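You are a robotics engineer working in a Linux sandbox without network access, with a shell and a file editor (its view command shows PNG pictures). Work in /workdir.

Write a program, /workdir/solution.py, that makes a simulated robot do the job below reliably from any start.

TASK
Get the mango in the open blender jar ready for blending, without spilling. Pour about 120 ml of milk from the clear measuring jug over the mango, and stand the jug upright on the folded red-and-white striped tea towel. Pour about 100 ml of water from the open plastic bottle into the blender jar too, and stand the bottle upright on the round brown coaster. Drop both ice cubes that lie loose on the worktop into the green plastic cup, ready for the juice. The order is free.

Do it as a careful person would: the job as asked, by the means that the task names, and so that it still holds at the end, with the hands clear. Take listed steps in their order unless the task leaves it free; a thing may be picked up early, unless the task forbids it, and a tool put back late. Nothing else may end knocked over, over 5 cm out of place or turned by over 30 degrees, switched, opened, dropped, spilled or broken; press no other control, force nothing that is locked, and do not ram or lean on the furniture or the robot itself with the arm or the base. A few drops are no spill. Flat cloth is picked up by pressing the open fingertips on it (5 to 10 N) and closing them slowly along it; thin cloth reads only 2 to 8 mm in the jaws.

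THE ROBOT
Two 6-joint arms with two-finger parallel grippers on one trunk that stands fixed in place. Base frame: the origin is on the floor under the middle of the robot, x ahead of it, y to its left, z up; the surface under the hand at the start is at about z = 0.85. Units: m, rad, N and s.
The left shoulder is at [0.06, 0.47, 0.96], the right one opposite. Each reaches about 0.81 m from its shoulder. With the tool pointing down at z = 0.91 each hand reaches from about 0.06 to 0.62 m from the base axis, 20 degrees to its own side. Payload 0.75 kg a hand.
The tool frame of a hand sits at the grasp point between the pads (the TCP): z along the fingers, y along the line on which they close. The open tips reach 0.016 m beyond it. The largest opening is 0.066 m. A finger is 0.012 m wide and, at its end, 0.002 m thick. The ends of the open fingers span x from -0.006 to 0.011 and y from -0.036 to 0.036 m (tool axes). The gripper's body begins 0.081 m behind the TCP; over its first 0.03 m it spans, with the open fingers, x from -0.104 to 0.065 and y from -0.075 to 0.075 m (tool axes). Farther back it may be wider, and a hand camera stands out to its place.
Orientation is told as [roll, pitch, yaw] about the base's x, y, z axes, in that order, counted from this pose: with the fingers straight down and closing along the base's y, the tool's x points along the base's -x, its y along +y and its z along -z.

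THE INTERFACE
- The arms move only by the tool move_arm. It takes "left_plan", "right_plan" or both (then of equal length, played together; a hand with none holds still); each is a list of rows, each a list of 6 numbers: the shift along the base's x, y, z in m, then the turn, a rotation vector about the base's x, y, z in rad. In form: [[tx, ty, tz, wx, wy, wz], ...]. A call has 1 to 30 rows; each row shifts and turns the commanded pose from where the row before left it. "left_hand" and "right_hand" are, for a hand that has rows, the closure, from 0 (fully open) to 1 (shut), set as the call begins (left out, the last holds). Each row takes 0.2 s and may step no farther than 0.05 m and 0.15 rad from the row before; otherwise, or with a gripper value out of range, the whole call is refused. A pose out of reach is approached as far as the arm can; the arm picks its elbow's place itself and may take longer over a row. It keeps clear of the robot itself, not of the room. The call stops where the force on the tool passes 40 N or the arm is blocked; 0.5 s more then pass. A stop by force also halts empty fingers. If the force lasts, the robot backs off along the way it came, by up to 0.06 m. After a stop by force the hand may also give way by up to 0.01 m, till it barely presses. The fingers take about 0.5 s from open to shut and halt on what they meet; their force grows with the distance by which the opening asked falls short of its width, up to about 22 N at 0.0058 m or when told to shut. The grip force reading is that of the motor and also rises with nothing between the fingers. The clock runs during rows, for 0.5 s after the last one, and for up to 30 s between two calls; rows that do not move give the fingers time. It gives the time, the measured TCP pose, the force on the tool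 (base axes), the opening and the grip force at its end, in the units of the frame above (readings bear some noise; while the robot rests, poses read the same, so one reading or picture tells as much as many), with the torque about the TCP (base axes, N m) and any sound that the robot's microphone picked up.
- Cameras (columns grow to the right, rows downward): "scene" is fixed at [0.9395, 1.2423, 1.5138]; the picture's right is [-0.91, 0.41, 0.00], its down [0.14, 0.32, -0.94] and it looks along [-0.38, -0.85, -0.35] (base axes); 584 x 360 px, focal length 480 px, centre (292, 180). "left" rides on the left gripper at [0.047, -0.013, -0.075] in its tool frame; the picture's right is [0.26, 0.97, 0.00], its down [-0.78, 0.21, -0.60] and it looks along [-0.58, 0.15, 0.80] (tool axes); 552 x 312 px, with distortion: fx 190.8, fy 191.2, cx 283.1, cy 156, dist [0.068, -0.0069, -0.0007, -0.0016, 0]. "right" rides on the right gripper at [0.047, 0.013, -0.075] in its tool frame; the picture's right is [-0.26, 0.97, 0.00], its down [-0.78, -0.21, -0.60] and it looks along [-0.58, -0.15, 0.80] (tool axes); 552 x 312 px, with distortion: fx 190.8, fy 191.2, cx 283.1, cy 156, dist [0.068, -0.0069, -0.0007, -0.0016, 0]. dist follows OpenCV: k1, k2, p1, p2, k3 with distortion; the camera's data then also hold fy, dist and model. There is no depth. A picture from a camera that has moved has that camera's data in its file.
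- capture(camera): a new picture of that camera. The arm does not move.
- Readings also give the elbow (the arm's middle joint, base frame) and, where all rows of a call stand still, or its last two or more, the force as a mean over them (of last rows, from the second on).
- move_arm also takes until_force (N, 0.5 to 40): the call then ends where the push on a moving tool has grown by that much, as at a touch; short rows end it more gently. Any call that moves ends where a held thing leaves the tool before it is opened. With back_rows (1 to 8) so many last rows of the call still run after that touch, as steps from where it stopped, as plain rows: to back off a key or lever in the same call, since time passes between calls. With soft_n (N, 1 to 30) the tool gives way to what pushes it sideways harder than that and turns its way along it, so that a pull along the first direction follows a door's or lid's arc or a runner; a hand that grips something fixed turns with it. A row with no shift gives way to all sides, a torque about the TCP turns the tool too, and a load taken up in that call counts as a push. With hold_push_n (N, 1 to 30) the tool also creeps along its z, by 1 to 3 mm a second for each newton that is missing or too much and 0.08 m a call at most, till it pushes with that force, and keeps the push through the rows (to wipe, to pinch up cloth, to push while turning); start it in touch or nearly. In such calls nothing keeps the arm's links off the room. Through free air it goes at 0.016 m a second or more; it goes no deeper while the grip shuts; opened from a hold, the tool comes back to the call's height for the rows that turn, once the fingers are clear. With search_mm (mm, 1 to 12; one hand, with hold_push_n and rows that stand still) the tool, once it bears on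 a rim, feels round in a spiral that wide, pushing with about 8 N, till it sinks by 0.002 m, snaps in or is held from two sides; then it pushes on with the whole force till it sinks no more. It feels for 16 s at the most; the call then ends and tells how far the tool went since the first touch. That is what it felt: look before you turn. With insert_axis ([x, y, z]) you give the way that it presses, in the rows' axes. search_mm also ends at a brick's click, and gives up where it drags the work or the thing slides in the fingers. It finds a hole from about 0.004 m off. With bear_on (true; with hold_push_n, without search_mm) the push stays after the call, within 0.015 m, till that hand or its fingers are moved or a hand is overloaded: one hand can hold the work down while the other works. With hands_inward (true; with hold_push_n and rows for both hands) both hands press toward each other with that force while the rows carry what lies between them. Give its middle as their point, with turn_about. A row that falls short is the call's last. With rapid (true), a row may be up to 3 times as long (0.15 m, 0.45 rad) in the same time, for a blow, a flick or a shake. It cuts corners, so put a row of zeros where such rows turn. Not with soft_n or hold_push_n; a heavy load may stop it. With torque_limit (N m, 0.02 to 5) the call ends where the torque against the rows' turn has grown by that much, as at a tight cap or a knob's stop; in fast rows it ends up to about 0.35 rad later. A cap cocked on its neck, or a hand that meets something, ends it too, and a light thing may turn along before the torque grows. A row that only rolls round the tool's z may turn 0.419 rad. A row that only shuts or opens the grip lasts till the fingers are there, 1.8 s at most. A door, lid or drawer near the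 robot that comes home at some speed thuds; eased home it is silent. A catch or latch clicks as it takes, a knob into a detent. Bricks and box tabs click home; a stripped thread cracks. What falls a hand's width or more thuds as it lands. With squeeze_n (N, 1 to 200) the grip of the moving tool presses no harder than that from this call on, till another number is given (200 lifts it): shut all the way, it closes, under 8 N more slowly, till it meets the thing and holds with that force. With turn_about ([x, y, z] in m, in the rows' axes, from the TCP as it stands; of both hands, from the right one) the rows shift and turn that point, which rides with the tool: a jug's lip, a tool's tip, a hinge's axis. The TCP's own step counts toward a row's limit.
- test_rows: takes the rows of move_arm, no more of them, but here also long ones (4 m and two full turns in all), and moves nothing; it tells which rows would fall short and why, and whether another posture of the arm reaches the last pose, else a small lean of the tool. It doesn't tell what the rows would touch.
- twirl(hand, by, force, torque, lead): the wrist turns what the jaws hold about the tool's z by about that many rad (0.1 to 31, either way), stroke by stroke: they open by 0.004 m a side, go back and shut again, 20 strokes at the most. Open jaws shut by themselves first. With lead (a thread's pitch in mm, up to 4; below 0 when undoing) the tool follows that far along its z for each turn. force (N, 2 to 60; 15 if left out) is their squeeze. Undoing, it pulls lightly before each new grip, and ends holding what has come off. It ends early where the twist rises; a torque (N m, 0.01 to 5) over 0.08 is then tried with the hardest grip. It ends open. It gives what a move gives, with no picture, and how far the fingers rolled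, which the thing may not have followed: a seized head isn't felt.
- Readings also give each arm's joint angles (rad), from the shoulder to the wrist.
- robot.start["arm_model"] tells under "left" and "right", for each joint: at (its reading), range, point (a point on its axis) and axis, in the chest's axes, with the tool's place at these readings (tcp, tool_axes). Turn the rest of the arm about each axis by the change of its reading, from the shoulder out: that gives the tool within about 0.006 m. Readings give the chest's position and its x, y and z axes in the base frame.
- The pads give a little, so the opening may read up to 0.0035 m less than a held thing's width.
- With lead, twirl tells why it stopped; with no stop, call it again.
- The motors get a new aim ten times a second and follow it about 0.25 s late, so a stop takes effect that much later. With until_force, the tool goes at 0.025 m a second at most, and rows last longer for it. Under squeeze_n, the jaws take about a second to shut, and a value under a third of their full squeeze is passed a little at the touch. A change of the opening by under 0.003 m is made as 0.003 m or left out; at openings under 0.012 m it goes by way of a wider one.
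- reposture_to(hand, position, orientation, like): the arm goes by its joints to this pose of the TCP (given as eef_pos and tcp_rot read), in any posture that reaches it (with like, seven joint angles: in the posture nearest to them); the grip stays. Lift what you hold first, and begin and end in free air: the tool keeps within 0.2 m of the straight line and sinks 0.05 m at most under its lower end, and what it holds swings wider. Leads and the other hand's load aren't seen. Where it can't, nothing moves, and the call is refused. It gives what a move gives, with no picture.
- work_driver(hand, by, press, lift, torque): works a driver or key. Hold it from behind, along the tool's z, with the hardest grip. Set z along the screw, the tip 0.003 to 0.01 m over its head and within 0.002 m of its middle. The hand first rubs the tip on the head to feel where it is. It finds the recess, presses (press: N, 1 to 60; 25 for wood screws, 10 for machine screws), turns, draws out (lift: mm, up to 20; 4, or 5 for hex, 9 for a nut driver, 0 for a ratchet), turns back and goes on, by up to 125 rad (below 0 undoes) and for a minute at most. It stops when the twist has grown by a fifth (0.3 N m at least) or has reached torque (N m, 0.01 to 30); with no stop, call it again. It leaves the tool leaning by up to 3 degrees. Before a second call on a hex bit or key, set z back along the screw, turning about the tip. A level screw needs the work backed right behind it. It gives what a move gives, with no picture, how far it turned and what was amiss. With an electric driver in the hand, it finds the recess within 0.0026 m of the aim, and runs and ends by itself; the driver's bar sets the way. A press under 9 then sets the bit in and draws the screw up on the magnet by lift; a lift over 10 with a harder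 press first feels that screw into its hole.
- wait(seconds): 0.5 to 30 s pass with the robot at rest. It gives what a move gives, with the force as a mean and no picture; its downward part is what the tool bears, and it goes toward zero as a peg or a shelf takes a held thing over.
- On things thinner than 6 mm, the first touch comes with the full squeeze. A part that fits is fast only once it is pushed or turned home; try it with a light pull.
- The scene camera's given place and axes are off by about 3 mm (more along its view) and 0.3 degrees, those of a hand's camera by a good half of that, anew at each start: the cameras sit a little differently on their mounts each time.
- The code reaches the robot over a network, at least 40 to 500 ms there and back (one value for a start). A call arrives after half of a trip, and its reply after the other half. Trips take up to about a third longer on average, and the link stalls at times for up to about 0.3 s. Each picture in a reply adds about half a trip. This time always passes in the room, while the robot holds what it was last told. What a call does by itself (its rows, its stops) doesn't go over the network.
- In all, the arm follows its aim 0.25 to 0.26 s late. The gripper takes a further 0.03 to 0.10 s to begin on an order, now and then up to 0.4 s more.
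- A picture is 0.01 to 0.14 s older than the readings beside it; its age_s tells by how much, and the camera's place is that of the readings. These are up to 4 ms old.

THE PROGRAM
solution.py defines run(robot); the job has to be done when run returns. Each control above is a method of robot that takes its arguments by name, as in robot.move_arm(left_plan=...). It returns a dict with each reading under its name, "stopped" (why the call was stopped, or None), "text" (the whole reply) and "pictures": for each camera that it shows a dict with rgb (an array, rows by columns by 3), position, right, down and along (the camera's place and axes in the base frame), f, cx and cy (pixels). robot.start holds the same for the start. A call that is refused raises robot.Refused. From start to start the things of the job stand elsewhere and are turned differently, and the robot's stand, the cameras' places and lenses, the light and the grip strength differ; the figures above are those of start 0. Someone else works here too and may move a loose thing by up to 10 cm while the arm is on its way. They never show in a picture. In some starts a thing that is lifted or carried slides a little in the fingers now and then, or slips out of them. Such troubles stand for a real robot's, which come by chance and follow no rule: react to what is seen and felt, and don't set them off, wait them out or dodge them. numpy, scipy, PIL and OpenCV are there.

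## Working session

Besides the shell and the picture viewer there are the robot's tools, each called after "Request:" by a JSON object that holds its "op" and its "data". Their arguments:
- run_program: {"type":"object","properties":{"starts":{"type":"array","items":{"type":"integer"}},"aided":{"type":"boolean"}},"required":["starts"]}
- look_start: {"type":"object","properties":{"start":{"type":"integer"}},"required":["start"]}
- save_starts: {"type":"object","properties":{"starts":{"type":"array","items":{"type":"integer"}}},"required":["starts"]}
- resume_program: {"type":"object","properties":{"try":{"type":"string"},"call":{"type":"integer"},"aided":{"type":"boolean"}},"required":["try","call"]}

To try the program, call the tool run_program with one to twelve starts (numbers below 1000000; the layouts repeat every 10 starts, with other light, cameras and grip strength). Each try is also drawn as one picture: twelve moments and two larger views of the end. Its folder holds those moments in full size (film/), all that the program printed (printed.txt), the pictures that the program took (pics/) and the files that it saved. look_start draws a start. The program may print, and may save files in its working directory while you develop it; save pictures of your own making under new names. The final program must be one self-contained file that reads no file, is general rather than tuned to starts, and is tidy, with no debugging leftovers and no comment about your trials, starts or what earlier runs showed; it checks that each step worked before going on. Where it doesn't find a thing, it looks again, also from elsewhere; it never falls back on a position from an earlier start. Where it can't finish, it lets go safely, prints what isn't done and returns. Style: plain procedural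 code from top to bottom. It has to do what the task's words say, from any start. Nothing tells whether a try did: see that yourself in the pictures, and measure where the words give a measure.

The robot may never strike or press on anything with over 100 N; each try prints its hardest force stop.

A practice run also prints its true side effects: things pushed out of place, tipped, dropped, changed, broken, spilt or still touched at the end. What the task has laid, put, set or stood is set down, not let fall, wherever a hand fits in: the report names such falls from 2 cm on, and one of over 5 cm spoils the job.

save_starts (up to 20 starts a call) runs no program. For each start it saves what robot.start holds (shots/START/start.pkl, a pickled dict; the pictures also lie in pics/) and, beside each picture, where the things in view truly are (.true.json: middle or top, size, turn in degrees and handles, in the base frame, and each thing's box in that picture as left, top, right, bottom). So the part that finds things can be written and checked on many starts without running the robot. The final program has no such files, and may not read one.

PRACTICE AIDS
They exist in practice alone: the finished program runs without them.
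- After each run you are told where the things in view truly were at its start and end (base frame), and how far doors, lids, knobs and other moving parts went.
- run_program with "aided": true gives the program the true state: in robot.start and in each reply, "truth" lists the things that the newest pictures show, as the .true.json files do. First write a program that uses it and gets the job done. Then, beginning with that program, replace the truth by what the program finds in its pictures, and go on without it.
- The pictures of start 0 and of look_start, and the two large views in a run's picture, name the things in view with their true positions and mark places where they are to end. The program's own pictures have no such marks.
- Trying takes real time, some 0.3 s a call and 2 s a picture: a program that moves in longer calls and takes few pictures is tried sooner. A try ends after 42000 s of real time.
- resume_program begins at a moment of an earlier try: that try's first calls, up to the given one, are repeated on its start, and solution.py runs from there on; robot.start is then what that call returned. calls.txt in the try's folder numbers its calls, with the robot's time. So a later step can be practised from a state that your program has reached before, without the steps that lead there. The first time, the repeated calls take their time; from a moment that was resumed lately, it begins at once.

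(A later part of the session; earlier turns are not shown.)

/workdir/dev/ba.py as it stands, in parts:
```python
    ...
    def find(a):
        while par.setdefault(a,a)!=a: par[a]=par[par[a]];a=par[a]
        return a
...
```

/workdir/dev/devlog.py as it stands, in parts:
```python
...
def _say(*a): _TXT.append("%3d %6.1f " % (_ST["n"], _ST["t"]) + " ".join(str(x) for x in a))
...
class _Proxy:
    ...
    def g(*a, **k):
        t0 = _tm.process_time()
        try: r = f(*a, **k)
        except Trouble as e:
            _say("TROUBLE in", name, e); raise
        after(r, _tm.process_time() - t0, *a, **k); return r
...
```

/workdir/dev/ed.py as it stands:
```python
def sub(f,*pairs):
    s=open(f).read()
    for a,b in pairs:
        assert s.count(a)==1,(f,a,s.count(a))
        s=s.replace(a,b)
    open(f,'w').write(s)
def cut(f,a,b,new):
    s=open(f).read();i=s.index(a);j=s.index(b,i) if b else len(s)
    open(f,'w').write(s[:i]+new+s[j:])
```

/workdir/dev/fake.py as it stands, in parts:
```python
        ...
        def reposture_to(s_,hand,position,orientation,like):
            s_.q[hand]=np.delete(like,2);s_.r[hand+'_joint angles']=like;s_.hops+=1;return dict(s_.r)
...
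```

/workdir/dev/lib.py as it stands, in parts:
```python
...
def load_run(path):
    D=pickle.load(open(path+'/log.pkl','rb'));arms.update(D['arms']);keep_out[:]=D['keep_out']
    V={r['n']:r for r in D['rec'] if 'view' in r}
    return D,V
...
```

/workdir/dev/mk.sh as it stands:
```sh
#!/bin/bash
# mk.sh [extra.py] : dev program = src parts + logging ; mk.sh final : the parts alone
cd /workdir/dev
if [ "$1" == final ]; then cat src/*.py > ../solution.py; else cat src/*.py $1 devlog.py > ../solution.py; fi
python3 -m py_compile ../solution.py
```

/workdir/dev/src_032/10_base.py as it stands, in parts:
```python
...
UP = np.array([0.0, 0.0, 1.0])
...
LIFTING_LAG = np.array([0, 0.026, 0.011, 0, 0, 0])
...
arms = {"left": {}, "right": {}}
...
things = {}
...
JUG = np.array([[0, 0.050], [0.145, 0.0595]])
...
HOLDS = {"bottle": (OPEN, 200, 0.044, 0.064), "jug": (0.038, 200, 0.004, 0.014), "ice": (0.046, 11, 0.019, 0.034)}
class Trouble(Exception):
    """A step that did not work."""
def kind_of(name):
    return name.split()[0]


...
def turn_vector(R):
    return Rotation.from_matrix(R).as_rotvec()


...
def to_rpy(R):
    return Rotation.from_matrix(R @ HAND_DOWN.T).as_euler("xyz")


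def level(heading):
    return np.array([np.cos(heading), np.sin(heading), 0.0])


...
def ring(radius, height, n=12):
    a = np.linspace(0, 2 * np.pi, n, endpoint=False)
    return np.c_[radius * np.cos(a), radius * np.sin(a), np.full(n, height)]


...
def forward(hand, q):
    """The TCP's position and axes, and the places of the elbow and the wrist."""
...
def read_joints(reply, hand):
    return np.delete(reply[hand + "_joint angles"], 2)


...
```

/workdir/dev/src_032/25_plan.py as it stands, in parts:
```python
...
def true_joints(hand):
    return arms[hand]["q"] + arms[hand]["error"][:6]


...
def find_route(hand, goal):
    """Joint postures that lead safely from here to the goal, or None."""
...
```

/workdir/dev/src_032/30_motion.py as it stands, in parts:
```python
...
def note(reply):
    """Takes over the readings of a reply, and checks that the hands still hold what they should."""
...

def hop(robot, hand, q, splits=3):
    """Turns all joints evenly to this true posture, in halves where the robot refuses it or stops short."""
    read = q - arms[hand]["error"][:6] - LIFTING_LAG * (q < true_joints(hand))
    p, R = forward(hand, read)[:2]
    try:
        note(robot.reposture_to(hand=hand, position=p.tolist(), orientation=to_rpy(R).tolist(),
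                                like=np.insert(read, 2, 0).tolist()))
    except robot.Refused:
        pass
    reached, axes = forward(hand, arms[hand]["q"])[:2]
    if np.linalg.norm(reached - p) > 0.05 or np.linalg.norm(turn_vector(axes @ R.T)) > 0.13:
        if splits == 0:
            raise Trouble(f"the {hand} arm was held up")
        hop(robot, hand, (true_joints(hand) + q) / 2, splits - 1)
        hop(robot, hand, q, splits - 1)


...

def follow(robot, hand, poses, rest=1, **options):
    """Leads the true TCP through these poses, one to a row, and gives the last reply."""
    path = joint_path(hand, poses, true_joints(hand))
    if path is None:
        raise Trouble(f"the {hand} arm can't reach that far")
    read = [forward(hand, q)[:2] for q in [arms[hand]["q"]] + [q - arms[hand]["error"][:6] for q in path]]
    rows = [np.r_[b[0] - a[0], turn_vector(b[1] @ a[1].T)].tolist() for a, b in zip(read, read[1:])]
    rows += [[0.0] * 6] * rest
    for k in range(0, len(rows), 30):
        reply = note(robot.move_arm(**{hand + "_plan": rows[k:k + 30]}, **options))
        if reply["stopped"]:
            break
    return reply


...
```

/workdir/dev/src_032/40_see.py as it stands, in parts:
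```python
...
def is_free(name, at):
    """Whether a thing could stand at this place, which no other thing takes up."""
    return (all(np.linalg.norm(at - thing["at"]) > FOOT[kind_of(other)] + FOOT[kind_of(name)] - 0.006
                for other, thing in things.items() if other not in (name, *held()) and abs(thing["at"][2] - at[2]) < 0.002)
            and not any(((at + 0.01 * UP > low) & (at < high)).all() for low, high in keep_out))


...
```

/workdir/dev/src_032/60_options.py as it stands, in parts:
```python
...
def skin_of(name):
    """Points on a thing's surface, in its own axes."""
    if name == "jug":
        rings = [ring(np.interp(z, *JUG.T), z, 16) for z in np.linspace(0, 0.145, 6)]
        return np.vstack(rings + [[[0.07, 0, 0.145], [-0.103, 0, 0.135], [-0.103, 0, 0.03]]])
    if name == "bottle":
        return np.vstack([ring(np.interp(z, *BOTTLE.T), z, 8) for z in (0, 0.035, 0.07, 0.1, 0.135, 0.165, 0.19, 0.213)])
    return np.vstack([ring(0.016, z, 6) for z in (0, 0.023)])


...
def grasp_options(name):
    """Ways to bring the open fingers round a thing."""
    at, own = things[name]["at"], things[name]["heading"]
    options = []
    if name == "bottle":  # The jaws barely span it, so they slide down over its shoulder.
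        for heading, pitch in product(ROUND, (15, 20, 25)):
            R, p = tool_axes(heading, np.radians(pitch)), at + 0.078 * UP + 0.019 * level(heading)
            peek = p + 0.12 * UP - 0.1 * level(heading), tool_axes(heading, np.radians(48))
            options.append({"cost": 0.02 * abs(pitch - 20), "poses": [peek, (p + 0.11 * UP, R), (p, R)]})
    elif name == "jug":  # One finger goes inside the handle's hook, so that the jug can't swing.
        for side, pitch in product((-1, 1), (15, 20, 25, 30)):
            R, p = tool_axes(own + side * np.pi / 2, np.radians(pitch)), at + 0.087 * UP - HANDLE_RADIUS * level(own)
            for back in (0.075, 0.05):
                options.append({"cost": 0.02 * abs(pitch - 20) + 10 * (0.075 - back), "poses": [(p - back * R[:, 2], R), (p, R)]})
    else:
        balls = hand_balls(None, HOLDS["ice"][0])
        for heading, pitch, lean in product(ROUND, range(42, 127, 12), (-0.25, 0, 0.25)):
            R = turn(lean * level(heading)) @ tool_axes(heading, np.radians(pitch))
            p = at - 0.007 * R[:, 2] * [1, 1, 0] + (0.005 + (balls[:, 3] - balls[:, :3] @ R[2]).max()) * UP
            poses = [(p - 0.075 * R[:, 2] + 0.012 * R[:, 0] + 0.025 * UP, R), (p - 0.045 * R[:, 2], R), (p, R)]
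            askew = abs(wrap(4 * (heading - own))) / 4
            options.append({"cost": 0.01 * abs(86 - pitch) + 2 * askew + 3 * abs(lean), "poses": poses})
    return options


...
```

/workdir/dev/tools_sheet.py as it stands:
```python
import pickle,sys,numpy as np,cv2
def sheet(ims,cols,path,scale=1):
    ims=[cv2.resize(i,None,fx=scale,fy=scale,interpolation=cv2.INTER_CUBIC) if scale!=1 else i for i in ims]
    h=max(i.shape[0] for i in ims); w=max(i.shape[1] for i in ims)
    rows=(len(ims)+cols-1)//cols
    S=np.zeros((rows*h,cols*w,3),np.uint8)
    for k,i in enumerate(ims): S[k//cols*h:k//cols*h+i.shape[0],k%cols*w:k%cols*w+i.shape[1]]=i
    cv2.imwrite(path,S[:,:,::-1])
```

```bash
cd /workdir/dev; cat > stress.py <<'E'

# ================================================================ DEV STRESS (wrong beliefs)
_done, _rng = set(), []
def _shift(name):
    key = kind_of(name)
    if key in _done: return
    _done.add(key); r = _rng[0]
    if r.random() < .25: return
    for _ in range(50):
        d = r.uniform(.04, .1) * level(r.uniform(0, 6.28)); at = things[name]["at"] + d
        if at[0] > .25 and all(is_free(name, at + e) for e in ring(.025, 0, 6)):
            things[name]["at"] = at; _say("STRESS belief", name, d.round(3)); return
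_locate0, _stand0, _ready0, _setload0, _survey0 = locate, stand_on, get_ready_to_pour, set_load, survey
def survey(robot):
    _rng.append(np.random.default_rng(int(np.asarray(robot.start["pictures"]["left"]["rgb"]).sum()))); _survey0(robot)
def locate(robot, hand, name, with_spout=False):
    _locate0(robot, hand, name, with_spout)
    if kind_of(name) in HOLDS: _shift(name)
def stand_on(robot, hand, mat):
    _shift(mat); return _stand0(robot, hand, mat)
def get_ready_to_pour(robot, hand):
    if hand == "right" or _rng[0].random() < .5: _shift("jar")
    return _ready0(robot, hand)
_drop0 = drop_in_cup
def drop_in_cup(robot, hand):
    _shift("cup"); return _drop0(robot, hand)
def set_load(hand, name, foot, axes):
    _setload0(hand, name, foot + (0.025 * UP if name == "jug" else 0), axes)
E
./mk.sh stress.py
```

```text
(no output)
```

Request:
{"op": "run_program", "data": {"starts": [20,22,23,25,27], "aided": true}}

```text
start 20: the program ran to its end; ended at 566 s after 327 calls; force stops 4, the hardest at 55 N; side effects: jar mango was pushed out of place; picture: runs/033_start20/film.png
truly, at the start (base frame, m): measuring jug middle [0.304, -0.139, 0.922], turned 98.0 degrees; blender jar middle [0.48, 0.076, 0.966], turned -90.0 degrees; folded tea towel middle [0.611, -0.185, 0.858], turned 92.0 degrees; water bottle middle [0.462, 0.243, 0.956], turned 5.0 degrees; coaster middle [0.423, 0.491, 0.853], turned 80.0 degrees; plastic cup middle [0.305, 0.044, 0.9], turned 18.0 degrees; tea strainer middle [0.35, -0.4, 0.874], turned -90.0 degrees; drinking glass middle [0.55, -0.5, 0.912], turned -30.0 degrees; drinking glass middle [0.54, -0.37, 0.912], turned -50.0 degrees; spoon middle [0.29, 0.8, 0.859], turned -90.0 degrees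; mango middle [0.618, 0.448, 0.883], turned -28.0 degrees; mango piece middle [0.485, 0.12, 0.989], turned -16.0 degrees; mango piece middle [0.456, 0.115, 0.952], turned -101.0 degrees
truly, at the end (base frame, m): measuring jug middle [0.612, -0.159, 0.939], turned 116.0 degrees; blender jar middle [0.483, 0.068, 0.966], turned -78.0 degrees; folded tea towel middle [0.609, -0.198, 0.858], turned 95.0 degrees; water bottle middle [0.427, 0.493, 0.962], turned 85.0 degrees; coaster middle [0.423, 0.491, 0.853], turned 80.0 degrees; ice cube middle [0.306, 0.041, 0.887], turned 160.0 degrees; plastic cup middle [0.305, 0.044, 0.9], turned 18.0 degrees; tea strainer middle [0.35, -0.4, 0.874], turned -90.0 degrees; drinking glass middle [0.55, -0.5, 0.912], turned -30.0 degrees; drinking glass middle [0.54, -0.37, 0.912], turned -50.0 degrees; mango middle [0.618, 0.448, 0.883], turned -28.0 degrees; mango piece middle [0.479, 0.112, 0.988], turned 7.0 degrees
truly, parts that move: blender speed dial turns from 0 (shut) to 120 (open) degrees: 0 at the start, 0 to 0 on the way, 0 at the end; drive coupling turns from 0 (shut) to 360 (open) degrees: -0 at the start, -0 to -0 on the way, -0 at the end; pulse button slides from 0 (shut) to 3 (open) mm: -0 at the start, -0 to -0 on the way, -0 at the end; safety pin slides from 0 (shut) to 5 (open) mm: -0 at the start, -0 to -0 on the way, -0 at the end; top counter drawer slides from 0 (shut) to 475 (open) mm: 0 at the start, 0 to 0 on the way, 0 at the end; left counter cupboard door turns from 0 (shut) to 108 (open) degrees: 0 at the start, 0 to 0 on the way, 0 at the end
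Poured 99 ml of water.
Poured 121 ml of milk.
Done.

start 22: the program ran to its end; ended at 448 s after 339 calls; force stops 0; side effects: none; picture: runs/033_start22/film.png
truly, at the start (base frame, m): measuring jug middle [0.317, -0.246, 0.922], turned 158.0 degrees; blender jar middle [0.48, -0.024, 0.966], turned -90.0 degrees; folded tea towel middle [0.563, -0.227, 0.858], turned 100.0 degrees; water bottle middle [0.422, 0.174, 0.956], turned 18.0 degrees; coaster middle [0.334, 0.359, 0.853], turned -72.0 degrees; plastic cup middle [0.352, -0.067, 0.9], turned 172.0 degrees; tea strainer middle [0.35, -0.5, 0.874], turned -90.0 degrees; drinking glass middle [0.54, -0.47, 0.912], turned -50.0 degrees; spoon middle [0.29, 0.7, 0.859], turned -90.0 degrees; drinking glass middle [0.55, -0.6, 0.912], turned -30.0 degrees; mango middle [0.618, 0.348, 0.883], turned -28.0 degrees
truly, at the end (base frame, m): measuring jug middle [0.542, -0.214, 0.939], turned 164.0 degrees; blender jar middle [0.48, -0.024, 0.966], turned -90.0 degrees; folded tea towel middle [0.57, -0.232, 0.858], turned 101.0 degrees; water bottle middle [0.33, 0.359, 0.962], turned 47.0 degrees; coaster middle [0.334, 0.359, 0.853], turned -72.0 degrees; plastic cup middle [0.352, -0.066, 0.9], turned 172.0 degrees; tea strainer middle [0.35, -0.5, 0.874], turned -90.0 degrees; drinking glass middle [0.54, -0.47, 0.912], turned -50.0 degrees; drinking glass middle [0.55, -0.6, 0.912], turned -30.0 degrees; mango middle [0.618, 0.348, 0.883], turned -28.0 degrees
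truly, parts that move: blender speed dial turns from 0 (shut) to 120 (open) degrees: 0 at the start, 0 to 0 on the way, 0 at the end; drive coupling turns from 0 (shut) to 360 (open) degrees: -0 at the start, -0 to -0 on the way, -0 at the end; pulse button slides from 0 (shut) to 3 (open) mm: -0 at the start, -0 to -0 on the way, -0 at the end; top counter drawer slides from 0 (shut) to 475 (open) mm: 0 at the start, 0 to 0 on the way, 0 at the end; left counter cupboard door turns from 0 (shut) to 108 (open) degrees: 0 at the start, 0 to 0 on the way, 0 at the end
Poured 101 ml of water.
Poured 117 ml of milk.
Done.

start 23: the program ran to its end; ended at 515 s after 350 calls; force stops 0; side effects: none; picture: runs/033_start23/film.png
truly, at the start (base frame, m): measuring jug middle [0.322, -0.177, 0.922], turned -31.0 degrees; blender jar middle [0.48, 0.026, 0.966], turned -90.0 degrees; folded tea towel middle [0.636, -0.227, 0.858], turned -28.0 degrees; water bottle middle [0.413, 0.212, 0.956], turned 171.0 degrees; coaster middle [0.401, 0.352, 0.853], turned -44.0 degrees; plastic cup middle [0.263, 0.0, 0.9], turned 11.0 degrees; tea strainer middle [0.35, -0.45, 0.874], turned -90.0 degrees; drinking glass middle [0.54, -0.42, 0.912], turned -50.0 degrees; drinking glass middle [0.55, -0.55, 0.912], turned -30.0 degrees; spoon middle [0.29, 0.75, 0.859], turned -90.0 degrees; mango middle [0.618, 0.398, 0.883], turned -28.0 degrees; mango middle [0.65, 0.477, 0.884], turned -20.0 degrees
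truly, at the end (base frame, m): measuring jug middle [0.607, -0.249, 0.939], turned -142.0 degrees; blender jar middle [0.48, 0.026, 0.966], turned -90.0 degrees; folded tea towel middle [0.639, -0.225, 0.858], turned -29.0 degrees; water bottle middle [0.414, 0.357, 0.962], turned -99.0 degrees; coaster middle [0.401, 0.352, 0.853], turned -44.0 degrees; ice cube middle [0.274, 0.003, 0.867], turned 179.0 degrees; plastic cup middle [0.263, 0.001, 0.9], turned 12.0 degrees; tea strainer middle [0.35, -0.45, 0.874], turned -90.0 degrees; drinking glass middle [0.54, -0.42, 0.912], turned -50.0 degrees; drinking glass middle [0.55, -0.55, 0.912], turned -30.0 degrees; mango middle [0.618, 0.398, 0.883], turned -28.0 degrees
truly, parts that move: blender speed dial turns from 0 (shut) to 120 (open) degrees: 0 at the start, 0 to 0 on the way, 0 at the end; pulse button slides from 0 (shut) to 3 (open) mm: -0 at the start, -0 to -0 on the way, -0 at the end; drive coupling turns from 0 (shut) to 360 (open) degrees: -0 at the start, -0 to -0 on the way, -0 at the end; safety pin slides from 0 (shut) to 5 (open) mm: -0 at the start, -0 to -0 on the way, -0 at the end
Poured 103 ml of water.
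Trouble: the jug isn't found.
Poured 121 ml of milk.
Done.

start 25: the program ran to its end; ended at 478 s after 357 calls; force stops 0; side effects: none; picture: runs/033_start25/film.png
truly, at the start (base frame, m): measuring jug middle [0.349, -0.271, 0.922], turned -40.0 degrees; blender jar middle [0.48, -0.024, 0.966], turned -90.0 degrees; folded tea towel middle [0.637, -0.223, 0.858], turned 90.0 degrees; water bottle middle [0.395, 0.132, 0.956], turned 179.0 degrees; coaster middle [0.383, 0.294, 0.853], turned 97.0 degrees; plastic cup middle [0.268, -0.092, 0.9], turned 55.0 degrees; ice cube middle [0.382, -0.035, 0.861], turned 164.0 degrees; tea strainer middle [0.35, -0.5, 0.874], turned -90.0 degrees; drinking glass middle [0.54, -0.47, 0.912], turned -50.0 degrees; spoon middle [0.29, 0.7, 0.859], turned -90.0 degrees; drinking glass middle [0.55, -0.6, 0.912], turned -30.0 degrees; mango middle [0.618, 0.348, 0.883], turned -28.0 degrees; mango middle [0.65, 0.427, 0.884], turned -20.0 degrees
truly, at the end (base frame, m): measuring jug middle [0.637, -0.224, 0.939], turned -97.0 degrees; blender jar middle [0.48, -0.024, 0.966], turned -90.0 degrees; folded tea towel middle [0.637, -0.22, 0.858], turned 89.0 degrees; water bottle middle [0.385, 0.295, 0.962], turned -111.0 degrees; coaster middle [0.383, 0.294, 0.853], turned 97.0 degrees; ice cube middle [0.278, -0.089, 0.865], turned -70.0 degrees; plastic cup middle [0.267, -0.093, 0.9], turned 55.0 degrees; ice cube middle [0.258, -0.09, 0.884], turned 20.0 degrees; tea strainer middle [0.35, -0.5, 0.874], turned -90.0 degrees; drinking glass middle [0.54, -0.47, 0.912], turned -50.0 degrees; spoon middle [0.29, 0.7, 0.859], turned -90.0 degrees; drinking glass middle [0.55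, -0.6, 0.912], turned -30.0 degrees; mango middle [0.618, 0.348, 0.883], turned -28.0 degrees; mango middle [0.65, 0.427, 0.884], turned -20.0 degrees
truly, parts that move: blender speed dial turns from 0 (shut) to 120 (open) degrees: 0 at the start, 0 to 0 on the way, 0 at the end; pulse button slides from 0 (shut) to 3 (open) mm: -0 at the start, -0 to -0 on the way, -0 at the end; drive coupling turns from 0 (shut) to 360 (open) degrees: -0 at the start, -0 to -0 on the way, -0 at the end; safety pin slides from 0 (shut) to 5 (open) mm: -0 at the start, -0 to -0 on the way, -0 at the end; top counter drawer slides from 0 (shut) to 475 (open) mm: 0 at the start, 0 to 0 on the way, 0 at the end; left counter cupboard door turns from 0 (shut) to 108 (open) degrees: 0 at the start, 0 to 0 on the way, 0 at the end
Poured 107 ml of water.
Poured 120 ml of milk.
Done.

start 27: the program ran to its end; ended at 442 s after 346 calls; force stops 3, the hardest at 50 N; side effects: none; picture: runs/033_start27/film.png
truly, at the start (base frame, m): measuring jug middle [0.352, -0.216, 0.922], turned 131.0 degrees; blender jar middle [0.53, 0.026, 0.966], turned -90.0 degrees; folded tea towel middle [0.661, -0.212, 0.858], turned 98.0 degrees; water bottle middle [0.338, 0.222, 0.956], turned -136.0 degrees; coaster middle [0.413, 0.404, 0.853], turned 92.0 degrees; ice cube middle [0.359, 0.084, 0.861], turned 13.0 degrees; plastic cup middle [0.392, -0.016, 0.9], turned -178.0 degrees; tea strainer middle [0.4, -0.45, 0.874], turned -90.0 degrees; spoon middle [0.34, 0.75, 0.859], turned -90.0 degrees; drinking glass middle [0.59, -0.42, 0.912], turned -50.0 degrees; drinking glass middle [0.6, -0.55, 0.912], turned -30.0 degrees
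truly, at the end (base frame, m): measuring jug middle [0.643, -0.198, 0.939], turned 141.0 degrees; blender jar middle [0.53, 0.026, 0.966], turned -90.0 degrees; folded tea towel middle [0.662, -0.215, 0.858], turned 99.0 degrees; water bottle middle [0.409, 0.395, 0.962], turned -72.0 degrees; coaster middle [0.413, 0.404, 0.853], turned 92.0 degrees; plastic cup middle [0.392, -0.016, 0.9], turned -178.0 degrees; ice cube middle [0.385, -0.024, 0.887], turned -133.0 degrees; tea strainer middle [0.4, -0.45, 0.874], turned -90.0 degrees; drinking glass middle [0.59, -0.42, 0.912], turned -50.0 degrees; drinking glass middle [0.6, -0.55, 0.912], turned -30.0 degrees
truly, parts that move: blender speed dial turns from 0 (shut) to 120 (open) degrees: 0 at the start, 0 to 0 on the way, 0 at the end; drive coupling turns from 0 (shut) to 360 (open) degrees: -0 at the start, -0 to -0 on the way, -0 at the end; pulse button slides from 0 (shut) to 3 (open) mm: -0 at the start, -0 to -0 on the way, -0 at the end; top counter drawer slides from 0 (shut) to 475 (open) mm: 0 at the start, 0 to 0 on the way, 0 at the end
Poured 100 ml of water.
Poured 123 ml of milk.
Done.
```

```bash
cd /workdir; (cd dev; ./mk.sh); for s in 20 22 23 25 27; do echo == $s; grep -E "STRESS|touch|TROUBLE|STOPPED|TRUE MOVE|recognise.* False|place.*False" runs/033_start$s/log.txt | cut -c1-135; done
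```

```text
== 20
 36   73.0 STRESS belief bottle [-0.068 -0.072  0.   ]
 38   76.1 in place? bottle False 0.00[err -51 -85] 0.58[err 6 3] 0.12[err 88 -1] 0.08[err -71 -33]
121  209.2 touch True 0.5 mm above plan [('1.5', [2])] [-5. -0.  1.]
133  233.5 STRESS belief jug [ 0.012 -0.087  0.   ]
135  238.4 TRUE MOVE measuring jug [0.304, -0.139, 0.922] 98.0 -> [0.298, -0.138, 0.925] 103.0 3
135  238.4 STOPPED reposture_to stopped (right hand): the force on the tool passed its limit at 55 N (the readings are from after the s
136  240.2 TRUE MOVE measuring jug [0.298, -0.138, 0.925] 103.0 -> [0.294, -0.136, 0.925] 107.0 3
136  240.2 STOPPED move_arm stopped in row 5 (right hand): the force on the tool passed its limit at 50 N (the readings are from after 
137  242.1 STOPPED move_arm stopped in row 5 (right hand): the force on the tool passed its limit at 49 N (the readings are from after 
138  244.0 STOPPED move_arm stopped in row 5 (right hand): the force on the tool passed its limit at 45 N (the readings are from after 
140  246.5 in place? jug False 0.08[err 23 -73] 0.09[err 129 69] 0.09[err 176 -83] 0.15[err 5 -6]
142  251.8 TRUE MOVE measuring jug [0.291, -0.134, 0.925] 111.0 -> [0.293, -0.132, 0.922] 112.0 0
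144  253.7 recognise jug 1 False [err 24 -93 -12deg] of 0.02[err 20 -66] 0.18[err 2 3] 0.10[err -107 -225] 0.09[err 266 -164]
157  280.1 STRESS belief jar [ 0.029 -0.048  0.   ]
165  292.0 in place? jar False 0.12[err 29 -56] 0.29[err 1 4] 0.17[err -34 -201] 0.29[err 1 4]
208  363.4 STRESS belief towel [-0.011 -0.043  0.   ]
214  372.0 TRUE MOVE blender jar [0.481, 0.074, 0.966] -88.0 -> [0.483, 0.068, 0.966] -78.0 0
220  380.4 in place? towel False 0.61[err 2 8 1deg] 0.61[err 2 8 1deg] 0.61[err 2 8 1deg] 0.61[err -0 8 1deg]
247  420.8 touch True 26.3 mm above plan [('4.8', [0])] [-16.   1. -59.]
259  444.6 STRESS belief ice cube 1 [0.03  0.094 0.   ]
261  448.3 in place? ice cube 1 False 0.05[err 21 86 -12deg] 0.26[err 110 136 14deg] 0.24[err 139 -11 -39deg] 0.21[err 170 13 -35deg]
263  450.8 recognise ice cube 1 1 False [err 29 97 -12deg] of 0.04[err 39 86 7deg] 0.39[err 188 3 -16deg] 0.30[err 159 -20 -20deg] 0.34
265  455.2 recognise ice cube 1 2 False [no truth] of -0.08[no truth] 0.30[no truth] 0.16[no truth] 0.12[no truth]
== 22
 36   60.4 STRESS belief bottle [-0.039  0.082  0.   ]
 38   62.7 in place? bottle False -0.02[err -69 51] 0.16[err 80 -32] 0.17[err 80 -32] 0.31[err 10 -4]
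 98  136.3 STRESS belief coaster [ 0.052 -0.077  0.   ]
105  145.2 in place? coaster False 0.06[err 42 -47] 0.96[err 4 2] 0.96[err 4 2] 0.31[err -0 15]
131  173.2 touch True 0.5 mm above plan [('1.6', [1])] [-3.  6.  1.]
143  194.0 STRESS belief jug [-0.001 -0.045  0.   ]
149  202.2 in place? jug False 0.20[err 9 -60] 0.20[err 9 -60] 0.38[err -0 3] 0.15[err 40 -54]
163  223.3 TRUE MOVE measuring jug [0.319, -0.245, 0.922] 158.0 -> [0.316, -0.242, 0.923] 160.0 0
165  226.3 STRESS belief jar [-0.009 -0.076  0.   ]
171  234.4 in place? jar False 0.05[err -13 -81] 0.41[err 0 -3] 0.39[err 3 -5] 0.13[err 192 -131]
212  285.7 STRESS belief towel [0.065 0.015 0.   ]
220  296.5 in place? towel False 0.66[err -6 -1 1deg] 0.61[err -9 10 0deg] 0.61[err -9 10 0deg] 0.61[err -9 10 0deg]
242  321.3 touch True 27.5 mm above plan [('3.8', [1])] [-17.   6. -63.]
255  340.3 recognise ice cube 2 1 False [err -54 -3 37deg] of 0.51[err 2 -6 -1deg] 0.79[err -54 -3 37deg] 0.74[err -18 52 24deg] 0.73[e
257  342.9 STRESS belief ice cube 2 [ 0.099 -0.012  0.   ]
260  346.9 in place? ice cube 2 False -0.13[err 96 -0 25deg] 0.27[err 0 -1 -1deg] 0.13[err 92 -50 -5deg] 0.17[err -17 77 17deg]
262  348.6 recognise ice cube 2 1 False [err -0 -4 14deg] of -0.20[err 108 -32 -12deg] 0.60[err -0 -4 14deg] 0.59[err -0 -4 14deg] 0.33
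== 23
 50   84.3 STRESS belief jar [-0.035 -0.055  0.   ]
 56   91.9 in place? jar False 0.12[err -15 -40] 0.60[err -5 -3] 0.60[err -5 -3] 0.60[err -5 -3]
125  180.8 touch True 3.1 mm above plan [('1.7', [2])] [  6. -17.  -2.]
138  206.3 recognise jug 1 False [err -5 2 19deg] of 0.90[err -5 2] 0.90[err -5 2] 0.09[err 175 -48] 0.09[err 175 -48]
140  209.0 STRESS belief jug [ 0.08  -0.012  0.   ]
147  219.7 in place? jug False 0.03[err 78 -35] 0.00[err -15 21] 0.14[err 117 75] 0.17[err 131 -120]
152  228.2 recognise jug 1 False [err -5 2 179deg] of 0.03[err 60 3] 0.46[err -5 2] 0.14[err 163 -29] 0.09[err 208 88]
154  230.8 recognise jug 2 False [err -4 1 -4deg] of 0.03[err 75 -4] 0.68[err -4 1] 0.10[err 166 -25] 0.12[err 217 102]
156  233.2 recognise jug 3 False [err -5 2 -2deg] of 0.02[err 77 -1] 0.69[err -5 2] 0.10[err 166 -25] 0.12[err 217 102]
158  235.2 recognise jug 3 False [err -5 2 5deg] of 0.02[err 82 -6] 0.48[err -5 2] 0.15[err 176 -93] 0.48[err -5 2]
160  237.6 recognise jug 3 False [err -4 1 4deg] of 0.04[err 52 -25] 0.44[err -4 1] 0.44[err -4 1] 0.21[err 318 83]
164  242.6 recognise jug 1 False [err -3 1 2deg] of 0.41[err -3 1] 0.41[err -3 1] 0.08[err -10 57] 0.00[err 195 -112]
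224  327.8 STRESS belief towel [-0.051 -0.054  0.   ]
232  339.6 in place? towel False 0.47[err -24 5 -2deg] 0.47[err -24 5 -2deg] 0.47[err -24 5 -2deg] 0.47[err -24 5 -2deg]
257  370.1 touch True 23.8 mm above plan [('4.4', [2])] [-14.  -7. -61.]
270  393.3 STRESS belief ice cube 1 [ 0.097 -0.015  0.   ]
274  400.9 in place? ice cube 1 False 0.02[err -42 -75 -35deg] 0.17[err -81 15 -23deg] 0.16[err -137 -127 7deg] 0.09[err -22 -105 -23de
277  405.2 recognise ice cube 1 1 False [err -4 4 4deg] of -0.06[err -64 -49 -31deg] 1.03[err -4 4 4deg] 0.17[err -29 13 11deg] 0.17[er
290  427.3 STRESS belief cup [ 0.093 -0.008  0.   ]
293  430.8 in place? cup False 0.00[err 55 -41] 0.00[err -17 -112] 0.00[err -17 -35] 0.00[err -17 42]
295  433.1 recognise cup 1 False [err -4 2] of -0.01[err 70 -18] 0.88[err -4 2] 0.88[err -4 2] 0.26[err -34 59]
319  464.6 recognise ice cube 2 1 False [err -8 1 17deg] of 0.37[err -6 0 -1deg] 0.39[err -8 2 11deg] 0.28[err -37 -82 3deg] 0.19[err 1
== 25
 99  139.6 STRESS belief coaster [ 0.053 -0.007  0.   ]
108  150.1 in place? coaster False 0.21[err 15 -12] 0.97[err -3 -0] 0.97[err -3 -0] 0.79[err -5 1]
136  179.5 touch True 1.2 mm above plan [('2.2', [4])] [-4. -0.  1.]
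157  212.3 TRUE MOVE measuring jug [0.349, -0.271, 0.922] -40.0 -> [0.351, -0.267, 0.922] -37.0 0
208  278.4 STRESS belief towel [-0.035  0.067  0.   ]
213  285.7 in place? towel False 0.37[err -7 5 -1deg] 0.37[err -7 5 -1deg] 0.37[err -7 5 -1deg] 0.37[err -7 5 -1deg]
243  317.6 touch True 25.7 mm above plan [('4.0', [1])] [-18.  -3. -61.]
255  339.7 STRESS belief ice cube 2 [0.066 0.013 0.   ]
258  342.9 in place? ice cube 2 False -0.07[err 59 14 35deg] 0.72[err -0 1 12deg] 0.29[err 61 -44 -21deg] 0.28[err 61 -44 -21deg]
273  363.5 STRESS belief cup [-0.009 -0.093  0.   ]
275  365.2 in place? cup False 0.00[err -2 -80] 0.24[err -2 -0] 0.25[err -2 -0] 0.22[err 59 4]
279  369.7 recognise cup 1 False [err -1 -0] of 0.00[err -44 -127] 0.76[err -1 -0] 0.76[err -1 -0] 0.76[err -1 -0]
== 27
 36   57.2 STRESS belief bottle [0.034 0.087 0.   ]
 38   59.5 in place? bottle False 0.21[err -4 95] 0.28[err -12 87] 0.28[err -12 87] 0.28[err -12 86]
 40   61.0 recognise bottle 1 False [err -0 2] of -0.00[err -10 70] 0.35[err -0 2] 0.18[err -112 -1] 0.35[err -0 2]
100  132.4 STRESS belief coaster [0.001 0.073 0.   ]
107  140.4 in place? coaster False 0.03[err -21 41] 0.87[err -5 -1] 0.87[err -5 -1] 0.40[err 3 -5]
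135  168.7 touch True 1.0 mm above plan [('1.4', [2])] [-6. -4. -0.]
147  188.5 STRESS belief jug [ 0.071 -0.051  0.   ]
150  193.8 TRUE MOVE measuring jug [0.352, -0.216, 0.922] 131.0 -> [0.353, -0.235, 0.935] 129.0 14
151  194.9 STOPPED move_arm stopped in row 3 (right hand): the force on the tool passed its limit at 50 N (the readings are from after 
152  196.6 STOPPED move_arm stopped in row 5 (right hand): the force on the tool passed its limit at 40 N (the readings are from after 
157  202.2 in place? jug False 0.13[err 41 -35] 0.26[err 10 2] 0.26[err 10 2] 0.26[err 10 2]
161  207.3 STOPPED reposture_to stopped (right hand): the force on the tool passed its limit at 40 N (the readings are from after the s
162  209.2 TRUE MOVE measuring jug [0.352, -0.232, 0.934] 132.0 -> [0.367, -0.226, 0.935] 132.0 13
163  211.1 TRUE MOVE measuring jug [0.367, -0.226, 0.935] 132.0 -> [0.359, -0.216, 0.922] 135.0 0
164  211.1 recognise jug 1 False [err -3 2 2deg] of 0.29[err -3 2] 0.20[err 107 -43] 0.09[err 141 -44] 0.18[err 17 4]
230  291.2 STRESS belief towel [ 0.036 -0.025  0.   ]
238  301.8 in place? towel False 0.41[err -8 11 2deg] 0.41[err -8 11 2deg] 0.41[err -8 11 2deg] 0.41[err -8 11 2deg]
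264  329.6 touch True 25.0 mm above plan [('4.6', [2])] [-13.  -3. -60.]
278  351.3 STRESS belief ice cube 2 [0.06  0.035 0.   ]
280  353.9 in place? ice cube 2 False -0.13[err 45 29 9deg] 1.02[err -4 5 -2deg] 0.42[err 68 -84 -24deg] 1.02[err -4 5 -2deg]
290  369.9 STRESS belief cup [ 0.003 -0.042  0.   ]
293  372.2 in place? cup False 0.31[err -0 -5] 0.65[err -5 3] 0.65[err -4 3] 0.65[err -4 3]
```

```bash
cd /workdir/dev; export OMP_NUM_THREADS=1 OPENBLAS_NUM_THREADS=1; cat > /tmp/h7.py <<'E'
exec(open('/workdir/dev/lib.py').read())
D,V=load_run('/workdir/runs/033_start20')
for r in D['rec']:
    if 157<=r['n']<=218 and (r['n']<180 or r['n']>203) and r['call']!='capture':
        y=r['reply'];T={t['name']:t for t in y.get('truth') or []};h='right'
        q=read_joints(y,h)+arms[h]['error'][:6];p,R=forward(h,q)[:2];L=r['load'][h]
        j=T.get('blender jar');g=T.get('measuring jug')
        print(r['n'],r['call'][:4],r['args'].get('hand',''),'tcp',p.round(3),'foot',(p+R@L['foot']).round(3),'q',q.round(1),'jar',j and (j['centre'][:2],j['yaw']),'jug',g and (g['foot_top_z'][0],g['tilt']))
E
python3 /tmp/h7.py
```

```text
157 move  tcp [ 0.264 -0.052  0.985] foot [ 0.301 -0.142  0.923] q [ 1.5  0.2  2.1  1.6 -1.  -1. ] jar ([0.48, 0.076], -90.0) jug (0.882, 6)
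158 repo left tcp [ 0.264 -0.052  0.985] foot [ 0.301 -0.142  0.923] q [ 1.5  0.2  2.1  1.6 -1.  -1. ] jar ([0.48, 0.076], -90.0) jug (0.882, 6)
159 repo right tcp [ 0.263 -0.011  1.022] foot [ 0.316 -0.089  0.955] q [ 1.4  0.1  2.   1.5 -0.7 -1.1] jar ([0.48, 0.076], -90.0) jug (0.912, 8)
160 repo right tcp [0.25  0.06  1.087] foot [0.34  0.014 1.031] q [ 1.3  0.1  1.8  1.4 -0.3 -1.4] jar ([0.48, 0.076], -90.0) jug (0.991, 5)
162 repo right tcp [0.246 0.108 1.145] foot [0.334 0.091 1.073] q [ 1.2  0.2  1.6  1.1  0.1 -1. ] jar ([0.48, 0.076], -90.0) jug (1.018, 15)
163 repo right tcp [0.262 0.116 1.175] foot [0.346 0.102 1.096] q [ 1.1  0.3  1.3  0.7  0.5 -0.6] jar ([0.48, 0.076], -90.0) jug (1.043, 17)
164 repo left tcp [0.262 0.116 1.174] foot [0.346 0.103 1.096] q [ 1.1  0.3  1.3  0.7  0.5 -0.6] jar ([0.48, 0.076], -90.0) jug (1.043, 17)
166 repo left tcp [0.262 0.116 1.174] foot [0.346 0.103 1.096] q [ 1.1  0.3  1.3  0.7  0.5 -0.6] jar ([0.48, 0.076], -90.0) jug (1.043, 17)
168 repo left tcp [0.262 0.116 1.174] foot [0.346 0.103 1.096] q [ 1.1  0.3  1.3  0.7  0.5 -0.6] jar ([0.48, 0.076], -90.0) jug (1.043, 17)
169 repo right tcp [0.233 0.167 1.174] foot [0.317 0.153 1.095] q [ 1.2  0.4  1.1  0.5  0.5 -0.3] jar ([0.48, 0.076], -90.0) jug (1.041, 17)
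170 repo left tcp [0.234 0.167 1.174] foot [0.317 0.153 1.095] q [ 1.2  0.4  1.1  0.5  0.5 -0.3] jar ([0.48, 0.076], -90.0) jug (1.042, 17)
172 repo left tcp [0.234 0.167 1.174] foot [0.317 0.153 1.095] q [ 1.2  0.4  1.1  0.5  0.5 -0.3] jar ([0.48, 0.076], -90.0) jug (1.041, 17)
175 move  tcp [0.304 0.139 1.209] foot [0.333 0.147 1.098] q [ 1.   0.4  1.1  1.2  0.6 -0.4] jar ([0.48, 0.076], -90.0) jug (1.019, 51)
177 move  tcp [0.309 0.137 1.215] foot [0.33  0.148 1.102] q [ 1.   0.4  1.   1.3  0.6 -0.4] jar ([0.48, 0.076], -90.0) jug (1.022, 56)
179 move  tcp [0.315 0.133 1.219] foot [0.33  0.147 1.105] q [ 1.   0.4  1.   1.3  0.6 -0.4] jar ([0.48, 0.076], -90.0) jug (1.024, 59)
205 move  tcp [0.334 0.13  1.218] foot [0.325 0.151 1.105] q [ 1.   0.5  1.   1.5  0.7 -0.4] jar ([0.48, 0.076], -90.0) jug (1.024, 67)
207 move  tcp [0.236 0.167 1.162] foot [0.32  0.152 1.084] q [ 1.2  0.4  1.1  0.5  0.5 -0.3] jar ([0.48, 0.076], -90.0) jug (1.04, 14)
209 repo left tcp [0.236 0.167 1.162] foot [0.32  0.152 1.084] q [ 1.2  0.4  1.1  0.5  0.5 -0.3] jar ([0.48, 0.076], -90.0) jug (1.04, 14)
210 repo right tcp [0.21  0.076 1.22 ] foot [0.293 0.06  1.141] q [ 1.2  0.1  1.3  0.4  0.6 -0.3] jar ([0.48, 0.076], -90.0) jug (1.096, 14)
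212 repo right tcp [0.348 0.038 1.182] foot [0.433 0.007 1.111] q [ 1.   0.1  1.6  0.9  0.2 -0.8] jar ([0.481, 0.074], -88.0) jug (1.06, 14)
214 repo right tcp [ 0.427 -0.021  1.147] foot [ 0.505 -0.076  1.082] q [ 0.9  0.1  1.7  1.  -0.  -0.9] jar ([0.483, 0.068], -78.0) jug (1.029, 18)
215 repo right tcp [ 0.492 -0.11   1.098] foot [ 0.548 -0.195  1.043] q [ 0.8  0.1  1.8  1.4 -0.2 -1.4] jar ([0.483, 0.068], -78.0) jug (0.999, 12)
216 repo right tcp [ 0.601 -0.121  0.987] foot [ 0.601 -0.219  0.926] q [ 0.8  0.6  1.4  1.7 -0.7 -1.4] jar ([0.483, 0.068], -78.0) jug (0.883, 9)
217 repo left tcp [ 0.601 -0.121  0.988] foot [ 0.602 -0.219  0.927] q [ 0.8  0.6  1.4  1.7 -0.7 -1.4] jar ([0.483, 0.068], -78.0) jug (0.882, 9)
218 repo left tcp [ 0.601 -0.121  0.988] foot [ 0.602 -0.219  0.927] q [ 0.8  0.6  1.4  1.7 -0.7 -1.4] jar ([0.483, 0.068], -78.0) jug (0.882, 9)
```

```bash
cd /workdir; python3 - <<'E'
import glob,re,numpy as np
for d in sorted(glob.glob('runs/020*')+glob.glob('runs/03[12]*')):
    L=open(d+'/log.txt').read()
    i=L.find('right -> the jar')
    if i<0: continue
    m=re.findall(r"level ([\d.]+) \[\('([\d.]+)', \[(\d+)\]",L[i:]);m=np.array(m,float)
    on=m[np.argmax(m[:,0]>m[0,0]+.7)]
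    print(d[5:],'sag %.0f %.0f %.0f %.0f'%tuple((m[:,2]-m[:,1])[[0,1,-3,-1]]),'onset',on[1:],'max',m[:,1:].max(0),re.findall(r'grip right 0 -> (\S+ \S+)',L)[0])
E
```

```text
020_start20 sag 6 6 4 5 onset [63.7 69. ] max [73.8 78. ] 0.0088 28.1
020_start21 sag 6 6 4 4 onset [64. 69.] max [70.6 75. ] 0.009 32.9
020_start22 sag 7 7 6 6 onset [63.5 70. ] max [71.3 77. ] 0.0094 21.8
020_start23 sag 4 4 3 3 onset [63.6 68. ] max [71.8 75. ] 0.0095 32.9
020_start24 sag 6 6 4 6 onset [63.1 68. ] max [73.3 77. ] 0.0093 21.1
020_start25 sag 3 2 2 2 onset [67. 69.] max [74.7 77. ] 0.0096 21.3
020_start26 sag 3 3 3 2 onset [67. 70.] max [74.1 77. ] 0.0092 32.6
020_start27 sag 6 6 6 4 onset [63.6 69. ] max [72.1 78. ] 0.0094 30.9
020_start28 sag 6 5 5 4 onset [60.1 65. ] max [68.3 73. ] 0.0092 28.4
020_start29 sag 7 7 5 6 onset [63.6 70. ] max [72.8 78. ] 0.0092 23.6
031_start41 sag 4 5 4 3 onset [63.4 68. ] max [72. 76.] 0.0086 31.2
031_start42 sag 7 8 5 6 onset [60.2 67. ] max [68.6 74. ] 0.0094 23.2
031_start43 sag 7 6 4 3 onset [67.1 72. ] max [76.1 80. ] 0.0095 25.2
031_start44 sag 4 4 3 2 onset [63.3 66. ] max [71.3 74. ] 0.0086 33.6
031_start45 sag 2 3 2 2 onset [66.9 69. ] max [75.5 77. ] 0.0097 27.2
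031_start46 sag 6 5 5 5 onset [63.5 69. ] max [74.2 79. ] 0.0094 22.8
031_start47 sag 6 6 5 5 onset [63.5 69. ] max [69.9 75. ] 0.0094 26.9
032_start11 sag 4 4 3 3 onset [66.7 70. ] max [74. 77.] 0.0093 32.9
032_start32 sag 3 3 2 3 onset [63.8 66. ] max [72.8 75. ] 0.0098 32.4
032_start40 sag 6 6 4 4 onset [63.2 68. ] max [72.2 76. ] 0.0094 32.8
032_start41 sag 6 6 5 4 onset [63.2 69. ] max [69.9 75. ] 0.0083 30.4
032_start43 sag 6 6 4 4 onset [63.6 69. ] max [74.7 79. ] 0.0085 25.3
032_start48 sag 6 6 4 3 onset [63. 69.] max [73.9 79. ] 0.009 32.7
032_start49 sag 4 4 4 3 onset [67.2 70. ] max [72.5 76. ] 0.0086 32.8
```

```bash
cd /workdir/dev; export OMP_NUM_THREADS=1 OPENBLAS_NUM_THREADS=1; python3 - <<'E'
from ed import *
sub('src/60_options.py',('''    if name == "jug":
        rings = [ring(np.interp(z, *JUG.T), z, 16) for z in np.linspace(0, 0.145, 6)]''','''    if name == "jug":  # It sags in the fingers and may slide down to its handle's hook, so it gets more room below.
        rings = [ring(np.interp(z, *JUG.T), z, 16) for z in np.linspace(-0.02, 0.145, 7)]'''),
('at + 0.087 * UP','at + 0.097 * UP'))
cut('src/30_motion.py','def hop(','def follow(','''def set_posture(robot, hand, read):
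    """Turns all joints evenly to these readings; gives why the arm was stopped, if it was."""
    p, R = forward(hand, read)[:2]
    with suppress(robot.Refused):
        return note(robot.reposture_to(hand=hand, position=p.tolist(), orientation=to_rpy(R).tolist(),
                                       like=np.insert(read, 2, 0).tolist()))["stopped"]


def hop(robot, hand, q, splits=3):
    """Goes to this true posture, in halves where the robot refuses it or falls short; backs out where it is stopped."""
    before, read = arms[hand]["q"], q - arms[hand]["error"][:6] - LIFTING_LAG * (q < true_joints(hand))
    if set_posture(robot, hand, read):
        set_posture(robot, hand, before)
        raise Trouble(f"the {hand} arm met something")
    (aim, aim_axes), (p, R) = forward(hand, read)[:2], forward(hand, arms[hand]["q"])[:2]
    if np.linalg.norm(aim - p) > 0.05 or np.linalg.norm(turn_vector(aim_axes @ R.T)) > 0.13:
        if splits == 0:
            raise Trouble(f"the {hand} arm was held up")
        hop(robot, hand, (true_joints(hand) + q) / 2, splits - 1)
        hop(robot, hand, q, splits - 1)


def travel(robot, hand, options, purpose):
    """Goes to the first pose of the first option to which there is a safe way; gives that option with the way back."""
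    for option in options[:6]:
        start, route = true_joints(hand), find_route(hand, option["path"][0])
        if route:
            for q in route:
                hop(robot, hand, q)
            return dict(option, back=route[-2::-1] + [start])
    raise Trouble(f"the {hand} arm finds no safe way to {purpose}")


''')
E
python3 -c "
r=[1];print(r[-2::-1]);r=[1,2,3];print(r[-2::-1])"; grep -n "follow(\|= move(\|return move" src/*.py
```

```text
[]
[2, 1]
src/30_motion.py:54:def follow(robot, hand, poses, rest=1, **options):
src/30_motion.py:70:    return follow(robot, hand, line(tool_pose(hand), pose, step, swing), **options)
src/70_skills.py:260:    follow(robot, hand, [pouring_pose(arms[hand]["load"], way["heading"], way["twist"], t) for t in tilts], rest)
```

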